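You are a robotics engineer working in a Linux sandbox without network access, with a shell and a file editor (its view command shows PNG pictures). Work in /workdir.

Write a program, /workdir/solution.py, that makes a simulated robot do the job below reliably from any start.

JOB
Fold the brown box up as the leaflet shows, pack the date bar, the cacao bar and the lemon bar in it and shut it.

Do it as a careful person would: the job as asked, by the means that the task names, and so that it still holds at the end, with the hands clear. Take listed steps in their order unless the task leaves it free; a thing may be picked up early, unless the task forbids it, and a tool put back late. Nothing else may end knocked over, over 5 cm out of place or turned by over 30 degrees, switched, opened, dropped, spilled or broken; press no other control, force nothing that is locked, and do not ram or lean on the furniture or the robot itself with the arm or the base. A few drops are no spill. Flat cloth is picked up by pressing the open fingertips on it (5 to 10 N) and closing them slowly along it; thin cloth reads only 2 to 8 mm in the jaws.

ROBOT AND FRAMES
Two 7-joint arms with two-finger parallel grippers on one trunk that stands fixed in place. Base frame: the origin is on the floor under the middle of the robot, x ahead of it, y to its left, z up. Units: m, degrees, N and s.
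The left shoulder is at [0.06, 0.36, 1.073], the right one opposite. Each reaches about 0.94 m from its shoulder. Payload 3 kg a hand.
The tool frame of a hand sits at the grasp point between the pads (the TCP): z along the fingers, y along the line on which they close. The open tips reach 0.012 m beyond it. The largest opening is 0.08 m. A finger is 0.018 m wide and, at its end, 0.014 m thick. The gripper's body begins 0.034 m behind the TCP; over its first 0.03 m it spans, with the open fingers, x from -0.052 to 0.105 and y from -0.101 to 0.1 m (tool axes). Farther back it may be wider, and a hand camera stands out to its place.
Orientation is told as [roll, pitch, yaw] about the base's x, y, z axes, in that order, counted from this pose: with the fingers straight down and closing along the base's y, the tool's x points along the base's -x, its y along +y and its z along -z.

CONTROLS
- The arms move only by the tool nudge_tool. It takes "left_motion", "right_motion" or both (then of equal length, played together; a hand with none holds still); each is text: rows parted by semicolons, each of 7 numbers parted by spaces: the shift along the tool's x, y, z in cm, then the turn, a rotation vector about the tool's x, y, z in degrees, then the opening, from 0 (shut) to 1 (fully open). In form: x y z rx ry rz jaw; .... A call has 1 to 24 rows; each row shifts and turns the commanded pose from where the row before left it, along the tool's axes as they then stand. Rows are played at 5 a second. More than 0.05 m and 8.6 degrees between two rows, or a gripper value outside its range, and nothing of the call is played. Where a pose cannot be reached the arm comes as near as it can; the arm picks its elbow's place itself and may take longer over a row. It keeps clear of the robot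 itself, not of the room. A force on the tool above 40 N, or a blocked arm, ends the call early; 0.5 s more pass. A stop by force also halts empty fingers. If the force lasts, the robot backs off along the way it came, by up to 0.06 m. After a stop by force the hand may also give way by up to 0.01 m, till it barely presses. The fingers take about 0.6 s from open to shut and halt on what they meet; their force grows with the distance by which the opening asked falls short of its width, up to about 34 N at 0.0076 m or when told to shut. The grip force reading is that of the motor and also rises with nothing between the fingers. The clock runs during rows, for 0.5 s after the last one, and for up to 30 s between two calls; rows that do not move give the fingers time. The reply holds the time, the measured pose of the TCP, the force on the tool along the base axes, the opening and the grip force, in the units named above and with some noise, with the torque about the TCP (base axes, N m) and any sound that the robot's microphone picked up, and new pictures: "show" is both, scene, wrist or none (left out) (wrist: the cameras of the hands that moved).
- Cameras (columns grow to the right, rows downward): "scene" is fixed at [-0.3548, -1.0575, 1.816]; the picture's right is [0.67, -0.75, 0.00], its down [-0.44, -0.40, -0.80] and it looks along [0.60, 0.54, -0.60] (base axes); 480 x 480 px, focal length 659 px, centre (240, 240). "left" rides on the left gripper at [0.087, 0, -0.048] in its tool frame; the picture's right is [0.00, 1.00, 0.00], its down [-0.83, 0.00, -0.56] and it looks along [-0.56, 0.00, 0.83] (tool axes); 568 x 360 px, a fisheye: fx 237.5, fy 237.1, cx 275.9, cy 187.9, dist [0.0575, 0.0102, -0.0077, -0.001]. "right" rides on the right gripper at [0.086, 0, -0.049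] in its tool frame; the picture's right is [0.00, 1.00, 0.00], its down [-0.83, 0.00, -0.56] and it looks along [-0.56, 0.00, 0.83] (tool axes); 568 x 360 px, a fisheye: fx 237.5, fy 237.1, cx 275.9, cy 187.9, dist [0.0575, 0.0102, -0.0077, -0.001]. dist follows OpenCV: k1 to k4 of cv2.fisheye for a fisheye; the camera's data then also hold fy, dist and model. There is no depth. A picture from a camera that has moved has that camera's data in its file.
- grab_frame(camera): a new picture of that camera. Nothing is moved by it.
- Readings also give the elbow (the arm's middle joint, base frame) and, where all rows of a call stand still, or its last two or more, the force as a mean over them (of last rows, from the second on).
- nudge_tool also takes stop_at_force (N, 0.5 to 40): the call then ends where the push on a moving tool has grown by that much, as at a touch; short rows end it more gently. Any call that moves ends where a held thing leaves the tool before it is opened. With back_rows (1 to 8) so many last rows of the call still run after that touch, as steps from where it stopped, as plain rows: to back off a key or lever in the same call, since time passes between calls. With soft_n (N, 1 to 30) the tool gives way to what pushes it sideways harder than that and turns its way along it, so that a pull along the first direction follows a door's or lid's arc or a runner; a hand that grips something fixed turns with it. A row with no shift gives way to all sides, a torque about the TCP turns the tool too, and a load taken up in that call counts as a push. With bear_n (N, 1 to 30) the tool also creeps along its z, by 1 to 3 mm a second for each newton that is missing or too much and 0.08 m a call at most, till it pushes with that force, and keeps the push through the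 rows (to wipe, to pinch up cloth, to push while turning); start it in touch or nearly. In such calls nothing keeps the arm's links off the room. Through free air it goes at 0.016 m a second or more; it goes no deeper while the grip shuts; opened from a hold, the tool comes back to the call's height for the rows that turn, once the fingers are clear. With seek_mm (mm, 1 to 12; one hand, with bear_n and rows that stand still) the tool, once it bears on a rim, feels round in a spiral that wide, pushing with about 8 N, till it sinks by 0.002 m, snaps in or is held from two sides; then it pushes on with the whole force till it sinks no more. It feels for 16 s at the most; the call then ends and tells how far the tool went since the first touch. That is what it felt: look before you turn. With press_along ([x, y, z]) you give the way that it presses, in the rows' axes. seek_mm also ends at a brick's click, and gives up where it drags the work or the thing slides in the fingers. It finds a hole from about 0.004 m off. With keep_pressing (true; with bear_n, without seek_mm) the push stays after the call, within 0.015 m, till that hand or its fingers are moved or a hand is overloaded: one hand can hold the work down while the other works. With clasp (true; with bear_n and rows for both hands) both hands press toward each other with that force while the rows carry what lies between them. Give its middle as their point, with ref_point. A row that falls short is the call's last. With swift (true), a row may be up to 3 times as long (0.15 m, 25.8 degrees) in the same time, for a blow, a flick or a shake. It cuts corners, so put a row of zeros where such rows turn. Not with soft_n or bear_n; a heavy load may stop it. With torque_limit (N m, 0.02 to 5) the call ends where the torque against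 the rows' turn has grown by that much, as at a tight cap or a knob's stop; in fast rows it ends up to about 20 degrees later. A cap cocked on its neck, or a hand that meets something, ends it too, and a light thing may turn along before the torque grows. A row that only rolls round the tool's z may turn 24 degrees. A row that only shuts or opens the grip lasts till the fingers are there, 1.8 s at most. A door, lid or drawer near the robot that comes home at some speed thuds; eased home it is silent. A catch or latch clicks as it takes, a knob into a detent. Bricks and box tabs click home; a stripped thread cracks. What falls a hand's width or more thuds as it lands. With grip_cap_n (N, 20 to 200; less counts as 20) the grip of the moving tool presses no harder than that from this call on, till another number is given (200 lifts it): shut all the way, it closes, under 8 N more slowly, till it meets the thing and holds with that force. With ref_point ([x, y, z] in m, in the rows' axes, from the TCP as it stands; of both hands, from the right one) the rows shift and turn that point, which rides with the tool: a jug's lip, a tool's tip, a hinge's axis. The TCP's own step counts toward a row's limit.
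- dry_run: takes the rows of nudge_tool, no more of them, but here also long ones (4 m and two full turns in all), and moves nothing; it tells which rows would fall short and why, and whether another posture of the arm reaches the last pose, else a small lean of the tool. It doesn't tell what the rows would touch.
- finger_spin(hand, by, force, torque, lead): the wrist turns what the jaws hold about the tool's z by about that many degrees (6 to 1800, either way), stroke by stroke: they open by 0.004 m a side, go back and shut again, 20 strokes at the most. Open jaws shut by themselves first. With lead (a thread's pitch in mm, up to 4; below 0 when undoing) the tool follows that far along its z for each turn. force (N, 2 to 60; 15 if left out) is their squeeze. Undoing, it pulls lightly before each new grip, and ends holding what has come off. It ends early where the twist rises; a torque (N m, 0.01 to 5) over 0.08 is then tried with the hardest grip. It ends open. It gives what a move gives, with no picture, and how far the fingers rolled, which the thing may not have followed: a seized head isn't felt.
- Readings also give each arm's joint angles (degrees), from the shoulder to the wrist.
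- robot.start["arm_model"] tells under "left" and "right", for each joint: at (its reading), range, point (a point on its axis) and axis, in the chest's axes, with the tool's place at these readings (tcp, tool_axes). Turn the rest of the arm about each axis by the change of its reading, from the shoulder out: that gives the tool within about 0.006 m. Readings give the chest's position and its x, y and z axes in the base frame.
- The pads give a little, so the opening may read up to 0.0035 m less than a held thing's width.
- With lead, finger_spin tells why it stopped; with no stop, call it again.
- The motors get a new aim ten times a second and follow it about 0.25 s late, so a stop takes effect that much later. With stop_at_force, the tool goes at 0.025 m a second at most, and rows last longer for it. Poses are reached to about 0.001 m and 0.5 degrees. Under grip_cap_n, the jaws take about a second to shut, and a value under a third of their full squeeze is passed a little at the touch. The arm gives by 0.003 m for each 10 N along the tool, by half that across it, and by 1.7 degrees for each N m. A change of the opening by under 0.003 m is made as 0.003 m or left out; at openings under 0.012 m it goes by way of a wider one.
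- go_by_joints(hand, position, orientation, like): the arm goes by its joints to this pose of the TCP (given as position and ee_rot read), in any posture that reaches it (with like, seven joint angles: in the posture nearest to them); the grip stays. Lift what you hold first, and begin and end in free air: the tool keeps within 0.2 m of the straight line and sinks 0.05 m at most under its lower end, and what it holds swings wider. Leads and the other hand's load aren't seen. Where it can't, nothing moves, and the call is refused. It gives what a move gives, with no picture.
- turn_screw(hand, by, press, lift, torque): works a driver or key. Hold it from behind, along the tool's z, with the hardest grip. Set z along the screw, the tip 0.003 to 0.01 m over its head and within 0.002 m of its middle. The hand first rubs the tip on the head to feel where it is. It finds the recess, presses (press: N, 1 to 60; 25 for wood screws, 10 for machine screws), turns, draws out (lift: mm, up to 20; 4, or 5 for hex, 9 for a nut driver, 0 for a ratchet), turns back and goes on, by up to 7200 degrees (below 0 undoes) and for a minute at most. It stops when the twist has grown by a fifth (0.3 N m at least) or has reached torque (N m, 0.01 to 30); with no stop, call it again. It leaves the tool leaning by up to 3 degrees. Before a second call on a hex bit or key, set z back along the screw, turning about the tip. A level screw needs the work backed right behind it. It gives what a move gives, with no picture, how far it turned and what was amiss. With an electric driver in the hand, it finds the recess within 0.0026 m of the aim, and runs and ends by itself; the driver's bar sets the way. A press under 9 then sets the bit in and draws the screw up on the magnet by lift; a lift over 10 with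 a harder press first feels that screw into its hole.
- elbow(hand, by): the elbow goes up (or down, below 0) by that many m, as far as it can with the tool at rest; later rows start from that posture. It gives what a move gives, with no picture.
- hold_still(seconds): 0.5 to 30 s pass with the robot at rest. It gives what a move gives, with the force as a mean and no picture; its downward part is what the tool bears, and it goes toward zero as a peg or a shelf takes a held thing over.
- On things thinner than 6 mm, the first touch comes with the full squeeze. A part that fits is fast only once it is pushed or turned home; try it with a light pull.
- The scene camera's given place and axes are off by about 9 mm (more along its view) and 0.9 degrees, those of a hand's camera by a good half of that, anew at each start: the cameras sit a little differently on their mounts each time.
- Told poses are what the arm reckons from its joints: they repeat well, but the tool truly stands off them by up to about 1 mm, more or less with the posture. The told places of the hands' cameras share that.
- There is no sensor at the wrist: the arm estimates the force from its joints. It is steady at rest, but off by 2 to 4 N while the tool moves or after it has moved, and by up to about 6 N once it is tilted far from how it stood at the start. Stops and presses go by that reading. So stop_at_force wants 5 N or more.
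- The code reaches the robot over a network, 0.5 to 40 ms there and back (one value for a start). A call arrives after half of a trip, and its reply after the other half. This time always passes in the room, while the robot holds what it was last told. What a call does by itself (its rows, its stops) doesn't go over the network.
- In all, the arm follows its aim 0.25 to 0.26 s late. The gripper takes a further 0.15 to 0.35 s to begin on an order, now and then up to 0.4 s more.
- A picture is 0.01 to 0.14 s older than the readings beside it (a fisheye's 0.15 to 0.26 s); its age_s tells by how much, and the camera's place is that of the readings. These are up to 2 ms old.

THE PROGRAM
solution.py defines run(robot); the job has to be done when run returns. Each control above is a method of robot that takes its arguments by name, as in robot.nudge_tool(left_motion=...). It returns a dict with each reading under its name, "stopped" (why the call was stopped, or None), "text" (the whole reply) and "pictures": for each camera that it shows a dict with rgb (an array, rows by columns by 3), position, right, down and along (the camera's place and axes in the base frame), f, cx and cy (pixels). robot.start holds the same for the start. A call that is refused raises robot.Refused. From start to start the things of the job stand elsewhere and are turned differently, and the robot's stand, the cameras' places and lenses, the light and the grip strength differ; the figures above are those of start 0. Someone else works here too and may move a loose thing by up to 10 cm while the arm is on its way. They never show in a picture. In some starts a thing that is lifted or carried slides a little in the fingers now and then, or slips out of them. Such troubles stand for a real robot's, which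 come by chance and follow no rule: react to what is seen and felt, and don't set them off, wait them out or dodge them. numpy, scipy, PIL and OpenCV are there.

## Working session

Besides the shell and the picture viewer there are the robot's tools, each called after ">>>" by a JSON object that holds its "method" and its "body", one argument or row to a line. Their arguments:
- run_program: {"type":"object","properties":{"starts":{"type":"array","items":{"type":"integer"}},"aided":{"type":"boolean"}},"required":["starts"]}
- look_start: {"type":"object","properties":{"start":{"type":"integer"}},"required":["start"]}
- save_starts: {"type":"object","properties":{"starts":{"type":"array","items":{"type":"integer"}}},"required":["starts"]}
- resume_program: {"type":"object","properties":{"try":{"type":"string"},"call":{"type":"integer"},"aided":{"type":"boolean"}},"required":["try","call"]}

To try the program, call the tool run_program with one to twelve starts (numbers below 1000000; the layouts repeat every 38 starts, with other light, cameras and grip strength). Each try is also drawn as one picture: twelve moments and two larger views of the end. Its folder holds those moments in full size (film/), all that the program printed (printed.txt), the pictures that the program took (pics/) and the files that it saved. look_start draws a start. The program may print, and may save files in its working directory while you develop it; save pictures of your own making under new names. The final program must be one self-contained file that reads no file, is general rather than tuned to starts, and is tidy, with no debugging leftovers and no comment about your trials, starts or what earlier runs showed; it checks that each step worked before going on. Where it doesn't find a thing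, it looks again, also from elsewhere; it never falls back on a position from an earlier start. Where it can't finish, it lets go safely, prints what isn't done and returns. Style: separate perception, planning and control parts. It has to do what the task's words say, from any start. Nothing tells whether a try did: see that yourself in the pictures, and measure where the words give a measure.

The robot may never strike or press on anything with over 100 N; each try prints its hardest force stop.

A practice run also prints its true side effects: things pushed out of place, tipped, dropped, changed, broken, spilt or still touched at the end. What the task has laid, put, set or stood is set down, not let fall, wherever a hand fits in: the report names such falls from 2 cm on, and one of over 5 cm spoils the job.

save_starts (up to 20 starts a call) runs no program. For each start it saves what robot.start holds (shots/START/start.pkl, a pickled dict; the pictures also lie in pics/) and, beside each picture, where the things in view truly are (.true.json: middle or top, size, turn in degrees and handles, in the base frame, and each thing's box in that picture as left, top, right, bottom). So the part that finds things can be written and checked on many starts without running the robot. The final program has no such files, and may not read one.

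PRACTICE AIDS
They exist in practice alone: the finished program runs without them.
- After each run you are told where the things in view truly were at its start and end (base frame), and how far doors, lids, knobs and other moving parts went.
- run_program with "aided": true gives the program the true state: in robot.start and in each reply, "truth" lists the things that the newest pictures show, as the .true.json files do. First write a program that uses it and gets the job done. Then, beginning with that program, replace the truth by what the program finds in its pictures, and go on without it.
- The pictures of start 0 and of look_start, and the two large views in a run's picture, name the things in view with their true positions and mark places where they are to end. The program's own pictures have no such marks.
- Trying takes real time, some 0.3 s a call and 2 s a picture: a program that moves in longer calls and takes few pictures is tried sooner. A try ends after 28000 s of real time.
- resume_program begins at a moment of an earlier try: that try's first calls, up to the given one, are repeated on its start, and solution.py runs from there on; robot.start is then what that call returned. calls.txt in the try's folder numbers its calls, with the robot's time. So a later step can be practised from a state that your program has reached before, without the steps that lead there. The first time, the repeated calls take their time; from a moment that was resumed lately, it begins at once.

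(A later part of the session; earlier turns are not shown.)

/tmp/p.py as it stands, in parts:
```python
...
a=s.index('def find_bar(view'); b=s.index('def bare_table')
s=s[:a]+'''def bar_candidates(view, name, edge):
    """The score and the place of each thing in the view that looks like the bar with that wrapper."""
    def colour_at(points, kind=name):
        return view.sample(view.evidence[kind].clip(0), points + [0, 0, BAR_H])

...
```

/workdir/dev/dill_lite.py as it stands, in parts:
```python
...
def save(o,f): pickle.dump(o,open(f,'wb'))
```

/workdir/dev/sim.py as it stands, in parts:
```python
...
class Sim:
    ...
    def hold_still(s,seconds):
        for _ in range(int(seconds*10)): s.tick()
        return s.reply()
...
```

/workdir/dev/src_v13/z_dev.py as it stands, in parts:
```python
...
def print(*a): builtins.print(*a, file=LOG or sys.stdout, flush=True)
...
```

```bash
cd /workdir; cat dev/src/z_dev.py; cat dev/loc.py; cat dev/off.py | head -60; sed -n 270,312p runs/053_start160/calls.txt; grep -n "JAW\|picked\|placed\|over " runs/054_start160/log.txt | tail -20
```

```text
FIRST, LAST = 0, 99
STATE = None
VERB = 1
import pickle, base64, sys, time
TRUTH = {}; NOTES = []
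Place.__repr__ = lambda self: "(%.1f, %.1f, %.1f deg)" % (*self.xy, self.yaw)
def local(robot): return type(robot).__name__ == 'Sim'
import builtins
LOG = None
def print(*a): builtins.print(*a, file=LOG or sys.stdout, flush=True)
def debug(*a): NOTES.append(' '.join(str(x) for x in a))
def flush():
    if NOTES and VERB: print('      .', ' ; '.join(NOTES)[:900])
    NOTES.clear()
def debug_halt(): print('  > HALT', sys.exc_info()[1])
def take(T):
    for k in [k for k in TRUTH if k.startswith('brown box ')]: del TRUTH[k]
    for t in T: TRUTH[t['name']] = t
def true_place(n):
    b = TRUTH.get(n)
    return b and Place(b['centre'][0] * 1000, b['centre'][1] * 1000, b['yaw'])
def short(k): return ''.join(w[0] for w in k.replace('lid ', '').split())
def debug_reply(arms):
    if LOG: JOINTS.write('%.1f %s\n' % (arms.reply['t'], ' '.join('%g' % v for k in ('_joint angles', '_contact_force') for h in HANDS for v in arms.reply[h + k]))); JOINTS.flush()
    for ln in arms.reply['text'].split('\n'):
        if not ln.startswith(('stops so far', 't:', 'left_', 'right_', 'chest', 'left joints', 'right joints')): print('  >', ln[:200])
def debug_look(job):
    s = job.scene; t = true_place('brown box'); out = '    LOOK t %.0f %s' % (job.arms.reply['t'], s.box)
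    if t: out += ' err(%.1f %.1f %.1f)' % (*(s.box.xy - t.xy), wrap(s.box.yaw - t.yaw))
    for k, v in s.bends.items():
        n = TRUTH.get('brown box ' + {'flap': 'lid flap'}.get(k, k.replace('wing', 'lid wing')))
        if abs(s.fitted[k] - v) > 4 or n and abs(n['now'] - v) > 4: out += ' %s=%.0f/%.0f/%s' % (short(k), v, s.fitted[k], n and round(n['now']))
    print(out); flush()
def debug_bars(job):
    out = '    BARS'
    for n, b in job.scene.bars.items():
        t = true_place(n + ' bar'); out += ' %s%s' % (n[0], b)
        if t: out += 'e(%.1f %.1f %.0f)' % (*(b.xy - t.xy), wrap(b.yaw - t.yaw, 0, 180))
    print(out); flush()
def report(job, tag, cam=None):
    a = job.arms; out = '%-9s t %.1f' % (tag, a.reply['t'])
    for h in HANDS:
        e = a.measured(h) - a.aim[h]; f = a.reply[h + '_contact_force']
        out += ' | %s e(%.1f %.1f %.1f) F(%.1f %.1f %.1f) w%.1f g%.0f' % (h[0], *e[:3], *f, a.opening(h), a.reply[h + '_grip_force']) + (' q' + ','.join('%.0f' % v for v in a.reply[h + '_joint angles']) if VERB > 1 else '')
    if VERB: print(out)
    if local(a.robot): a.robot.note(tag)
    if cam and VERB > 2:
        T = a.robot.truth() if local(a.robot) else a.robot.grab_frame(camera=cam).get('truth', [])
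        b = true_place('brown box') if take(T) is None else 0
        print('    SEE', b, ' '.join('%s=%.0f' % (short(t['name'][10:]), t['now']) for t in T if abs(t.get('now', 0)) > 1))
class Tap:
    def __init__(self, robot): self.r = robot; self.calls = 0
    def __getattr__(self, k):
        f = getattr(self.r, k)
        if k in ('start', 'Refused') or not callable(f): return f
        def call(*a, **kw):
            self.calls += 1; r = f(*a, **kw)
            if k == 'grab_frame': take(r.get('truth', []))
            return r
        return call
def run(robot):
    global LOG, JOINTS
    if not local(robot): LOG = open('log.txt', 'w'); JOINTS = open('joints.txt', 'w')
    job = Job(robot); job.robot = Tap(robot); take(robot.start.get('truth', []))
    state = robot.saved if local(robot) else STATE and pickle.loads(base64.b64decode(STATE))
    def pack():
        s = dict(job.scene.__dict__); s.pop('chart'); s['clutter'] = None
        s['box'] = s['box'] and (*s['box'].xy, s['box'].yaw); s['bars'] = {n: (*b.xy, b.yaw) for n, b in s['bars'].items()}
        return pickle.loads(pickle.dumps((job.arms.aim, job.arms.postures, s)))
    if state:
        job.arms.aim, job.arms.postures, s = state; s['box'] = s['box'] and Place(*s['box']); s['bars'] = {n: Place(*b) for n, b in s['bars'].items()}; job.scene.__dict__.update(s)
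    for k, (what, step) in enumerate(job.steps() + [('end', lambda: job.step_aside('right'))]):
        if FIRST <= k <= LAST + 1:
            if local(robot): robot.stage(k, what, pack())
            else: pickle.dump(pack(), open('state_%d.pkl' % k, 'wb'))
            if k > LAST: break
            print('==', k, what, 't', job.arms.reply['t'])
            try: step()
            except Trouble as e: flush(); print('TROUBLE', e); builtins.print('TROUBLE', k, e); job.let_go(); return
            flush()
import sys,time,os,re,base64; sys.path.insert(0,'/workdir/dev'); from sim import *
import types
def parts(*fs): return ''.join(open('/workdir/dev/src/%s.py'%f).read() for f in fs)
MAIN=('a_base','b_see','c_plan','d_ctrl','e_job')
def source(first=0,last=99,verb=1,state=None):
    s=parts(*MAIN,'z_dev').replace('FIRST, LAST = 0, 99','FIRST, LAST = %d, %d'%(first,last)).replace('VERB = 1','VERB = %d'%verb)
    if state: s=s.replace('STATE = None','STATE = %r'%base64.b64encode(open(state+'/state_%d.pkl'%first,'rb').read()))
    return s
def final(): return re.sub(r'; report\(self.*\)\n','\n',re.sub(r'.*#dbg\n','',parts(*MAIN)))
if __name__=='__main__':
    if sys.argv[1]=='final': open('/workdir/solution.py','w').write(final()); sys.exit()
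    if sys.argv[1]=='build': open('/workdir/solution.py','w').write(source(*map(int,sys.argv[2:5]),*sys.argv[5:])); sys.exit()
    start,first,last=map(int,sys.argv[1:4]); kw=eval('dict(%s)'%(sys.argv[4] if len(sys.argv)>4 else ''))
    sol=types.ModuleType('sol'); sys.modules['sol']=sol; exec(compile(source(first,last,kw.pop('verb',1)),'sol','exec'),sol.__dict__)
    if 'patch' in kw: exec(kw.pop('patch'),sol.__dict__)
    t=time.time()
    if first: s=pickle.load(open(f'/tmp/snap_{start}_{first}.pkl','rb')); s.P.update(kw); s.calls=0
    else: s=Sim(start,**{'edge':.527,**kw})
    try: sol.run(s)
    finally:
        print('sim t %.0f real %.0f'%(s.d.time,time.time()-t),{sol.short(k):round(float(v)) for k,v in s.angles().items()}); pickle.dump((s.P,s.hist),open('/tmp/last.pkl','wb'))
from vis import *
import os
def scene(run,k):
    aim,post,s=pickle.load(open(f'/workdir/runs/{run}/state_{k}.pkl','rb')); sc=S.Scene(); s['box']=s['box'] and S.Place(*s['box']); s['bars']={n:S.Place(*b) for n,b in s['bars'].items()}; sc.__dict__.update(s); return sc
def pics(run,hand): return sorted(glob.glob(f'/workdir/runs/{run}/pics/*_{hand}.png'))
def cmap(sc,views):
    ch=sc.chart; top=[v.sample(v.rgb,ch.points)*(v.sample(v.valid,ch.points)[...,None]*.6+.4) for v in views]
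    im=top[-1][...,::-1].astype(np.uint8).copy(); im[sc.clutter>0]=im[sc.clutter>0]*.4+np.array([0,0,150])
    im[ch.paint([S.bar_block(b) for b in sc.bars.values()])]=(0,255,0)
    return cv2.resize(np.rot90(im)[:,::-1].copy(),None,fx=1.6,fy=1.6,interpolation=cv2.INTER_NEAREST)
270 528.0 s nudge_tool
271 532.0 s nudge_tool
272 532.9 s nudge_tool
273 532.9 s grab_frame
274 536.3 s nudge_tool
275 538.0 s nudge_tool
276 541.9 s nudge_tool
277 542.8 s nudge_tool
278 542.9 s grab_frame
279 544.2 s nudge_tool
280 545.2 s nudge_tool
281 545.2 s grab_frame
282 546.5 s nudge_tool
283 547.4 s nudge_tool
284 547.4 s grab_frame
285 556.7 s nudge_tool
286 558.4 s nudge_tool
287 560.3 s nudge_tool
288 561.5 s nudge_tool
289 562.6 s nudge_tool
290 563.3 s nudge_tool
291 566.5 s nudge_tool
292 567.8 s nudge_tool
293 567.8 s grab_frame
294 569.0 s nudge_tool
295 570.7 s nudge_tool
296 572.2 s nudge_tool
297 573.6 s nudge_tool
298 575.1 s nudge_tool
299 576.6 s nudge_tool
300 578.2 s nudge_tool
301 579.7 s nudge_tool
302 581.2 s nudge_tool
303 582.6 s nudge_tool
304 584.1 s nudge_tool
305 586.1 s nudge_tool
306 586.9 s nudge_tool
307 588.4 s nudge_tool
308 589.7 s nudge_tool
309 592.0 s nudge_tool
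310 593.6 s nudge_tool
311 594.3 s nudge_tool
312 595.5 s nudge_tool
53:over      t 292.0 | l e(-1.7 -0.5 1.5) F(-3.4 -0.3 -0.9) w0.0 g30 | r e(1.3 -0.5 1.8) F(-1.7 2.5 4.9) w2.5 g39
56:== 5 rolling the front wall over the ears t 305.5
64:over      t 342.1 | l e(1.6 2.6 4.6) F(1.3 8.7 6.8) w30.7 g0 | r e(0.4 -1.2 3.6) F(-3.5 -2.0 8.1) w2.5 g40
68:over      t 352.8 | l e(-1.5 -2.3 4.6) F(-0.3 0.8 7.1) w31.6 g2 | r e(1.0 -0.8 2.4) F(4.1 0.5 0.0) w2.5 g40
88:over      t 421.3 | l e(-0.9 -0.9 2.1) F(-4.9 2.0 -0.5) w0.0 g29 | r e(2.3 0.5 6.6) F(-2.1 2.1 18.3) w0.0 g31
93:over      t 447.3 | l e(1.6 4.3 7.2) F(-2.8 14.5 13.1) w0.0 g30 | r e(2.1 -2.6 9.3) F(-4.1 -2.2 25.3) w0.0 g30
98:over      t 472.4 | l e(2.0 0.8 9.5) F(-0.5 8.3 15.3) w0.0 g29 | r e(0.7 -7.0 6.7) F(-7.3 -17.6 20.4) w0.0 g31
108:over      t 522.0 | l e(0.8 -0.6 8.8) F(-2.5 1.9 15.0) w0.0 g29 | r e(0.4 -0.8 0.8) F(-2.4 -0.5 -0.5) w0.0 g28
118:picked    t 585.7 | l e(-1.4 0.1 0.1) F(-1.0 0.1 -0.9) w30.7 g11 | r e(-1.0 -0.2 -0.1) F(-0.3 1.5 0.9) w56.1 g0
119:over      t 592.2 | l e(-0.6 0.5 -0.7) F(-0.5 -1.2 -1.0) w30.7 g11 | r e(-0.9 -0.2 -0.1) F(-0.6 1.8 -0.1) w56.1 g0
120:placed    t 597.4 | l e(-1.0 0.1 -0.3) F(-0.1 -2.1 -0.8) w39.7 g0 | r e(-0.9 -0.3 -0.2) F(-1.1 2.0 0.2) w56.1 g0
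123:      . JAW 29.5 29.125 ; areas [0.] ; share 0.93
130:picked    t 655.3 | l e(0.3 -0.5 0.6) F(-0.6 -0.5 1.5) w31.3 g16 | r e(-0.2 -1.0 0.1) F(-0.3 1.2 0.5) w56.1 g0
131:over      t 663.0 | l e(0.9 -0.2 -0.2) F(0.8 0.3 0.4) w31.3 g17 | r e(-0.2 -1.0 0.1) F(-1.0 0.5 0.7) w56.1 g0
132:placed    t 668.2 | l e(0.6 -0.3 0.0) F(-0.1 0.2 -1.5) w40.3 g0 | r e(-0.1 -1.0 0.0) F(-0.5 0.3 0.5) w56.1 g0
135:      . JAW 29.5 28.875 ; areas [0.] ; share 0.91
148:picked    t 759.0 | l e(-0.4 -0.6 0.5) F(-0.3 0.2 1.1) w31.6 g16 | r e(-0.2 0.1 -0.3) F(-1.5 0.3 0.4) w56.1 g0
149:over      t 765.6 | l e(-0.2 0.6 0.7) F(-0.8 0.3 -1.5) w31.3 g16 | r e(-0.3 -0.1 -0.3) F(-2.1 0.8 0.4) w56.1 g0
150:placed    t 770.8 | l e(-0.5 0.8 -0.2) F(0.0 -1.3 -0.9) w40.3 g0 | r e(-0.1 0.1 -0.4) F(-1.7 0.4 0.3) w56.1 g0
152:      . JAW 29.8 29.25 ; areas [0.] ; share 0.95
```

```bash
cd /workdir; python3 - <<'E'
from PIL import Image
ns=['339_left','371_left','409_left','440_left','471_left','502_left']
W,H=568,360
s=Image.new('RGB',(W*3,H*2))
for i,n in enumerate(ns):
    s.paste(Image.open('runs/053_start160/pics/%s.png'%n).convert('RGB'),((i%3)*W,(i//3)*H))
s.save('dev/v/a.png')
E
```

```text
(no output)
```

View /workdir/dev/v/a.png

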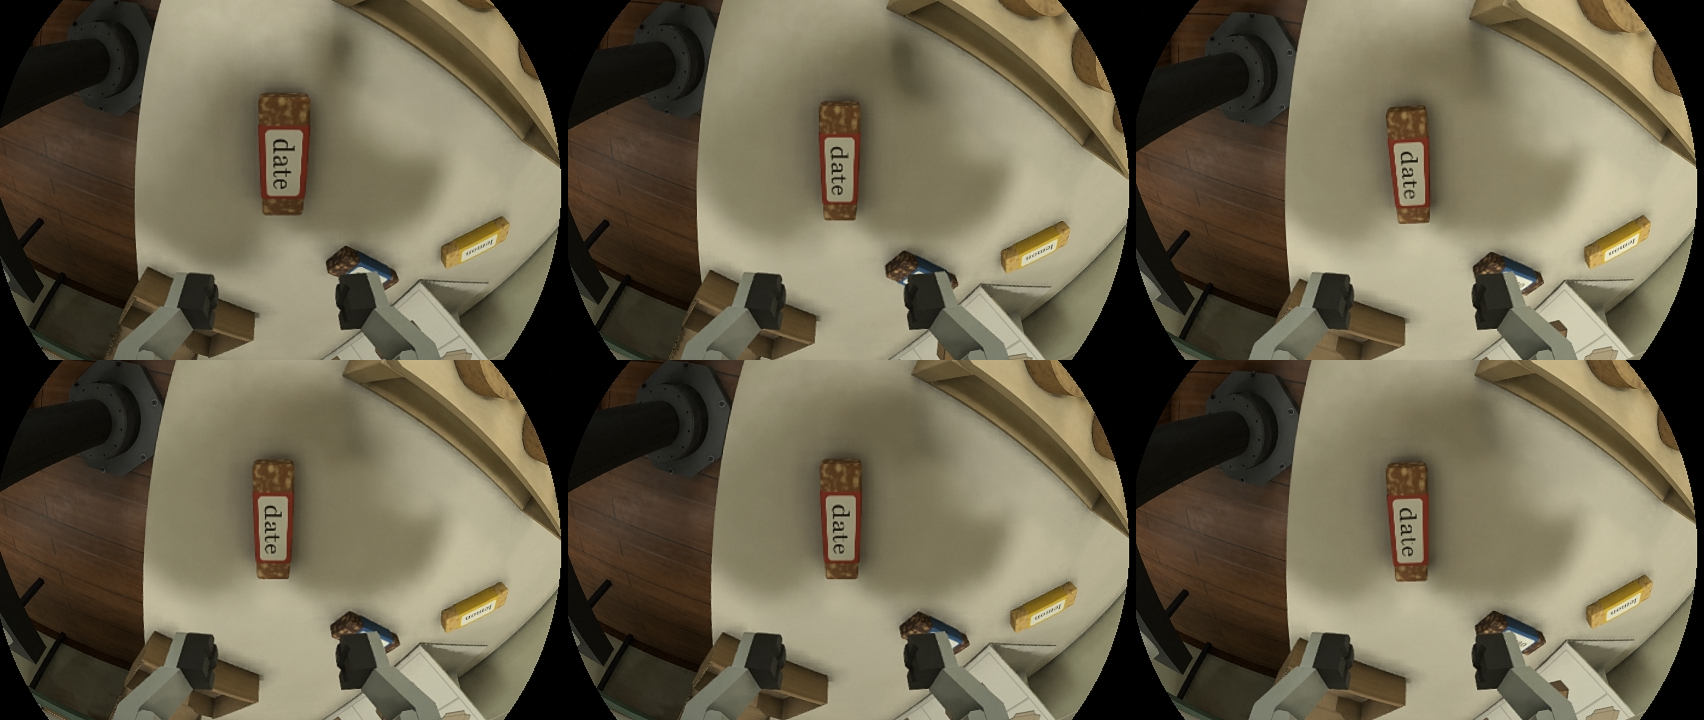

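```bash
cd /workdir; cat > solution.py <<'E'
def run(robot):
    print(robot.start["text"])
    for k in range(3):
        r = robot.hold_still(seconds=0.5)
        print(r["t"], r["left_opening"], r["left_grip_force"])
E
grep -rn "least_order\|full force" dev/*.md dev/*.txt 2>/dev/null | head; ls dev | head -80; grep -h "JAW" runs/04[3-9]*/log.txt runs/05*/log.txt | sed 's/;.*//' | awk '{print $3,$4}' | sort | uniq -c; grep -h "^picked" runs/04[3-9]*/log.txt runs/05*/log.txt | sed 's/| r.*//' | awk '{print $(NF-1),$NF}' | sort | uniq -c
```

```text
cam.py
col.py
col2.py
dill_lite.py
e1.py
e2.py
e3.py
e4.py
e5.py
film.py
final_043.py
final_053.py
gap.py
kin.py
lay.py
layouts.py
lib0.py
lib1.py
loc.py
off.py
probe.py
reach.py
sim.py
sim_v1.py
sol_032.py
src
src_v1
src_v10
src_v11
src_v12
src_v13
src_v2
src_v3
src_v4
src_v5
src_v6
src_v7
src_v8
src_v9
sub.py
t.py
t1.py
t2.py
t3.py
t4.py
t5.py
top.py
v
vis.py
x1.py
x2.py
x3.py
      1 29.0 28.625
      4 29.1 28.625
      6 29.2 28.625
      3 29.2 28.75
      6 29.2 28.875
      1 29.3 28.75
      3 29.3 28.875
      5 29.4 28.875
      3 29.4 29.0
      2 29.4 29.125
      1 29.5 28.875
      1 29.5 29.0
      2 29.5 29.125
      3 29.6 29.125
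      4 29.6 29.25
      3 29.7 29.125
      6 29.7 29.25
      3 29.8 29.25
      5 29.8 29.375
      1 29.8 29.5
      1 29.9 29.375
      5 29.9 29.5
      3 30.0 29.5
      1 w29.7 g0
      2 w29.8 g0
      1 w30.7 g11
      1 w30.7 g14
      1 w30.7 g9
      1 w30.8 g13
      1 w31.0 g17
      1 w31.0 g9
      1 w31.1 g18
      1 w31.1 g9
      2 w31.2 g10
      1 w31.2 g15
      2 w31.2 g9
      1 w31.3 g14
      1 w31.3 g16
      1 w31.3 g21
      2 w31.3 g8
      3 w31.3 g9
      1 w31.4 g12
      1 w31.4 g13
      2 w31.5 g10
      1 w31.5 g11
      3 w31.5 g12
      2 w31.5 g15
      2 w31.5 g16
      2 w31.5 g6
      1 w31.5 g7
      1 w31.6 g10
      3 w31.6 g11
      1 w31.6 g15
      1 w31.6 g16
      4 w31.6 g6
      1 w31.7 g13
      1 w31.8 g12
      2 w31.8 g13
      1 w31.8 g8
      2 w31.8 g9
      1 w31.9 g10
      1 w31.9 g11
      1 w31.9 g13
      1 w31.9 g8
      2 w32.0 g10
      2 w32.0 g11
      2 w32.1 g10
      2 w32.1 g7
      3 w32.1 g8
      1 w32.2 g8
```

>>> {"method": "resume_program", "body": {
  "try": "053_start160",
  "call": 305
}}

```text
start 160: the program ran to its end; ended at 589 s after 3 calls; force stops 0; side effects: bar date broken; picture: runs/055_start160/film.png
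truly, at the start (base frame, m): brown box middle [0.713, -0.129, 0.741], turned -162.0 degrees; date bar middle [0.659, 0.159, 0.749], turned -159.0 degrees; brown box inside top [0.714, -0.13, 0.743], turned -162.0 degrees; cacao bar middle [0.788, 0.049, 0.749], turned -103.0 degrees; lemon bar middle [0.912, 0.134, 0.749], turned 139.0 degrees; brown box right side middle [0.615, -0.161, 0.741], turned to 0.0 degrees (shut 90.0, open 0.0); brown box right back ear middle [0.645, -0.249, 0.741], turned to 0.0 degrees (shut 90.0, open 0.0); brown box right front ear middle [0.585, -0.071, 0.741], turned to -0.0 degrees (shut 90.0, open 0.0); pothos cutting middle [0.669, 0.285, 0.824], turned -20.0 degrees; brown box back wall middle [0.743, -0.217, 0.741], turned to -0.0 degrees (shut 90.0, open 0.0); brown box front wall middle [0.684, -0.04, 0.741], turned to -0.0 degrees (shut 90.0, open 0.0); pothos cutting middle [0.723, 0.285, 0.824], turned 20.0 degrees; glass tube middle [0.669, 0.375, 0.813], turned -90.0 degrees; brown box right lid wing middle [0.683, -0.333, 0.741], turned to 0.0 degrees (shut 90.0, open 0.0); brown box wall top middle [0.676, -0.017, 0.741], turned to -0.0 degrees (shut 90.0, open 0.0); brown box inner wall middle [0.668, 0.007, 0.741], turned to 0.0 degrees (shut 90.0, open 0.0)
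truly, at the end (base frame, m): brown box middle [0.604, -0.147, 0.741], turned 163.0 degrees; date bar middle [0.647, 0.147, 0.749], turned -159.0 degrees; brown box inside top [0.603, -0.148, 0.743], turned 163.0 degrees; cacao bar middle [0.788, 0.049, 0.749], turned -103.0 degrees; lemon bar middle [0.912, 0.134, 0.749], turned 139.0 degrees; pothos cutting middle [0.669, 0.285, 0.824], turned -20.0 degrees; pothos cutting middle [0.723, 0.285, 0.824], turned 20.0 degrees; cutting holder middle [0.75, 0.285, 0.777], turned -90.0 degrees; brown box lid flap middle [0.538, -0.365, 0.84], turned to 61.8 degrees (shut 90.0, open 0.0); pothos cutting middle [0.777, 0.285, 0.824], turned -5.0 degrees; brown box right front ear middle [0.572, -0.065, 0.763], turned to 89.5 degrees (shut 90.0, open 0.0); brown box front wall middle [0.625, -0.078, 0.763], turned to 89.3 degrees (shut 90.0, open 0.0); brown box wall top middle [0.624, -0.081, 0.785], turned to 87.1 degrees (shut 90.0, open 0.0); brown box inner wall middle [0.623, -0.085, 0.764], turned to 91.9 degrees (shut 90.0, open 0.0); glass tube middle [0.669, 0.375, 0.813], turned -90.0 degrees; pothos cutting middle [0.831, 0.285, 0.824], turned 10.0 degrees
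truly, parts that move: brown box right side turns from 90 (shut) to 0 (open) degrees: 0 at the start, 0 to 134.3 on the way, 89.7 at the end; brown box right back ear turns from 90 (shut) to 0 (open) degrees: 0 at the start, -0.3 to 172 on the way, 92 at the end; brown box right front ear turns from 90 (shut) to 0 (open) degrees: -0 at the start, -0.3 to 172 on the way, 89.5 at the end; brown box back wall turns from 90 (shut) to 0 (open) degrees: -0 at the start, -1.1 to 83 on the way, 27.8 at the end; brown box front wall turns from 90 (shut) to 0 (open) degrees: -0 at the start, -0.1 to 92.5 on the way, 89.3 at the end; brown box right lid wing turns from 90 (shut) to 0 (open) degrees: 0 at the start, 0 to 172 on the way, 88.5 at the end; brown box wall top turns from 90 (shut) to 0 (open) degrees: -0 at the start, -0 to 97.7 on the way, 87.1 at the end; brown box inner wall turns from 90 (shut) to 0 (open) degrees: 0 at the start, 0 to 108.5 on the way, 91.9 at the end
t: 586.1
left_position: [0.6476, 0.1447, 0.7566]
left_ee_rot: [-0.1, -0.3, -68.7]
left_contact_force: [0.3, 0.2, 0.1]
left_mean force: [0.05, 0.28, 0.3]
left_wrist_torque: [-0.04, -0.01, 0.11]
left_opening: 0.0251
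left_grip_force: 20.5
left_joint angles: [39.8, 44.5, -19.7, 106.7, 26.2, 33.2, -65.5]
left_elbow: [0.2901, 0.204, 1.2441]
right_position: [0.4999, -0.5406, 0.9345]
right_ee_rot: [0.2, 0.0, -17.0]
right_contact_force: [-0.4, 1.0, 0.3]
right_mean force: [-0.46, 0.99, 0.01]
right_wrist_torque: [-0.2, -0.05, -0.06]
right_opening: 0.0561
right_grip_force: 0.0
right_joint angles: [-62.0, 0.0, 39.6, 141.1, 0.3, 38.9, -5.6]
right_elbow: [0.136, -0.391, 1.3891]
left joints allow a turn about the tool's z of: [190.0, -200.0]
chest position: [0.0001, -0.0001, 1.0731]
chest axes: [[1.0, 0.0, 0.0], [0.0, 1.0, 0.0], [0.0, 0.0, 1.0]]
stopped in row 6 (left hand): the held thing left the tool; the commanded pose is now the measured one
587.1 0.0295 0.1
588.2 0.0295 0.0
589.2 0.0295 0.0
```

```bash
cd /workdir; grep -H "^picked" runs/*/log.txt runs/*/printed.txt 2>/dev/null | sed 's/| r.*//' | awk '{w=substr($(NF-1),2)+0; if (w<30.6) print $0}' | cut -c1-170; ls runs | tr '\n' ' ' | cut -c1-3500
```

```text
runs/032_start80/log.txt:picked    t 592.4 | l e(-0.1 -0.5 -0.1) F(1.0 0.3 1.0) w29.7 g0 
runs/032_start80/log.txt:picked    t 676.1 | l e(0.2 -0.1 0.2) F(-2.5 0.0 2.1) w29.7 g0 
runs/032_start80/log.txt:picked    t 724.3 | l e(0.4 -0.5 0.0) F(-0.2 -0.2 2.0) w29.7 g0 
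runs/032_start80/log.txt:picked    t 752.4 | l e(0.9 1.2 0.4) F(0.0 -0.8 2.2) w29.7 g0 
runs/032_start80/log.txt:picked    t 781.0 | l e(-0.4 -0.8 0.4) F(-0.8 -0.5 1.5) w29.7 g0 
runs/032_start80/log.txt:picked    t 810.5 | l e(0.4 -1.0 -0.6) F(-0.4 -0.6 1.2) w29.7 g0 
runs/032_start87/log.txt:picked    t 611.5 | l e(0.7 -1.2 0.6) F(-0.1 -2.6 0.0) w29.4 g0 
runs/039_start48/log.txt:picked    t 602.0 | l e(0.3 0.3 1.0) F(-0.3 0.8 1.6) w29.8 g11 
runs/039_start48/log.txt:picked    t 668.3 | l e(0.4 -0.7 -0.6) F(0.7 0.6 0.7) w30.4 g14 
runs/039_start80/log.txt:picked    t 601.8 | l e(-1.1 -0.7 0.1) F(0.2 -0.2 2.2) w30.2 g9 
runs/040_start61/log.txt:picked    t 576.1 | l e(0.1 0.7 0.1) F(-1.1 -1.5 0.5) w29.1 g0 
runs/040_start89/log.txt:picked    t 622.6 | l e(-1.6 -0.6 0.6) F(1.1 0.2 3.1) w30.4 g11 
runs/046_start123/log.txt:picked    t 629.5 | l e(0.0 0.2 0.0) F(-0.1 -0.6 0.2) w29.8 g0 
runs/052_start129/log.txt:picked    t 551.6 | l e(-0.8 -0.6 -0.1) F(0.3 -0.8 0.3) w29.7 g0 
runs/052_start135/log.txt:picked    t 613.2 | l e(0.5 -0.4 0.1) F(-0.4 0.6 -1.5) w29.8 g0 
runs/017_start1/printed.txt:picked    t 249.3 | l e(0.0 0.0 0.0) F(-0.9 1.1 3.6) w12.2 g3 
runs/017_start1/printed.txt:picked    t 263.5 | l e(-0.3 -0.1 1.3) F(-1.4 1.1 6.0) w23.6 g38 
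runs/017_start1/printed.txt:picked    t 290.2 | l e(-0.2 -1.1 -0.2) F(0.3 0.4 0.0) w26.8 g44 
runs/021_start1/printed.txt:picked    t 262.8 | l e(0.3 -0.1 -0.8) F(-0.5 0.3 0.8) w16.3 g44 
runs/021_start1/printed.txt:picked    t 276.2 | l e(0.0 0.7 0.3) F(-0.7 0.7 -0.3) w23.9 g36 
runs/021_start1/printed.txt:picked    t 299.3 | l e(0.1 0.5 -0.1) F(0.2 0.5 1.1) w26.8 g44 
runs/026_start12/printed.txt:picked    t 9.4 | l e(-0.5 -0.9 -0.7) F(-0.3 -0.2 -1.3) w29.9 g13 
runs/026_start2/printed.txt:picked    t 20.1 | l e(0.0 0.0 0.0) F(1.2 -1.5 1.7) w30.4 g24 
003_start26 004_start26 005_start26 006_start1 007_start1 008_start1 009_start1 010_start1 011_start1 012_start1 012_start19 012_start9 013_start1 013_start19 013_start9 014_start1 014_start37 015_start1 015_start3 016_start1 016_start11 017_start1 017_start9 018_start1 019_start1 020_start1 021_start1 022_start1 023_start1 024_start1 025_start1 026_start12 026_start2 026_start3 026_start7 026_start9 027_start1 028_start1 029_start1 030_start1 030_start11 030_start13 030_start3 030_start37 030_start8 031_start39 031_start46 031_start49 031_start51 031_start56 031_start65 031_start69 031_start70 031_start71 031_start72 031_start73 031_start75 032_start101 032_start106 032_start108 032_start109 032_start110 032_start111 032_start79 032_start80 032_start84 032_start87 032_start89 032_start92 033_start2 033_start3 033_start80 034_start12 034_start2 034_start7 034_start80 034_start9 035_start80 036_start2 036_start80 037_start2 038_start80 039_start106 039_start109 039_start38 039_start40 039_start43 039_start44 039_start45 039_start47 039_start48 039_start80 039_start89 039_start92 040_start50 040_start52 040_start53 040_start55 040_start57 040_start58 040_start59 040_start60 040_start61 040_start62 040_start89 040_start92 041_start57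 042_start57 043_start114 043_start115 043_start116 043_start117 043_start118 043_start119 043_start120 043_start121 043_start140 043_start142 043_start143 043_start150 044_start114 044_start115 044_start117 044_start150 045_start150 046_start122 046_start123 046_start124 046_start125 046_start126 046_start127 046_start128 046_start129 046_start130 046_start131 046_start132 046_start133 047_start127 048_start127 049_start50 050_start126 051_start126 052_start125 052_start127 052_start129 052_start134 052_start135 052_start136 052_start137 052_start138 052_start139 052_start141 052_start144 052_start145 053_start152 053_start153 053_start154 053_start155 053_start156 053_start157 053_start158 053_start159 053_start160 053_start161 053_start162 053_start163 054_start160 055_start160 
```

```bash
cd /workdir; for d in runs/*; do n=$(wc -l < $d/solution.py); if [ $n -lt 120 ]; then echo "$d $n $(wc -l < $d/printed.txt) $(grep -c grip $d/solution.py)"; fi; done; cat dev/src/a_base.py | head -60
```

```text
runs/003_start26 41 98 0
runs/004_start26 49 1 0
runs/005_start26 85 28 0
runs/006_start1 86 29 0
runs/007_start1 99 27 0
runs/008_start1 95 12 0
runs/009_start1 93 7 0
runs/010_start1 98 21 0
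runs/011_start1 97 35 0
runs/012_start1 119 21 2
runs/012_start19 119 21 2
runs/012_start9 119 21 2
runs/013_start1 119 48 2
runs/013_start19 119 29 2
runs/013_start9 119 39 2
runs/055_start160 5 26 1
"""Fold a roll-end mailer box, pack three bars in it and shut it."""
import re
from itertools import islice, product

import cv2
import numpy as np
from scipy.spatial.transform import Rotation

# Lengths are in mm and angles in degrees throughout; heights count from the table top.
# Box frame: origin under the middle of the base, +y toward the lid, +x toward the right side.
HANDS = ("left", "right")
TABLE_Z = 740.0
DOWN = np.diag([-1.0, 1.0, -1.0])
CARD = 3.0
SIDE_X, SIDE_L = 81.5, 43.5
EAR_Y = 68.3
WALL_Y, WALL_L, TOP_L, INNER_L = 71.5, 43.5, 6.5, 40.5
BACK_L, LID_L = 43.1, 132.8
WING_X, WING_L = 77.0, 36.0
FLAP_Y, FLAP_L = 247.4, 35.6
SIDES = {1: "right", -1: "left"}
BAR_W, BAR_L, BAR_H, WRAPPER_L = 34.0, 95.0, 19.0, 55.0
BAR_NAMES = ("date", "cacao", "lemon")


class Trouble(Exception):
    """A step that cannot be carried out."""


class Halt(Trouble):
    """A motion that had to be broken off."""


def unit(angle):
    return np.array([np.cos(np.radians(angle)), np.sin(np.radians(angle))])


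def wrap(angle, centre=0.0, period=360.0):
    return (angle - centre + period / 2) % period - period / 2 + centre


def turn(vector):
    return Rotation.from_rotvec(vector, degrees=True).as_matrix()


def other(hand):
    return "left" if hand == "right" else "right"


class Place:
    """A pose on the table."""

    def __init__(self, x, y, yaw):
        self.xy = np.array([x, y], float)
        self.yaw = float(yaw)
        self.axes = turn([0, 0, yaw])

    def world(self, points):
        points = np.asarray(points, float)
        n = points.shape[-1]
```

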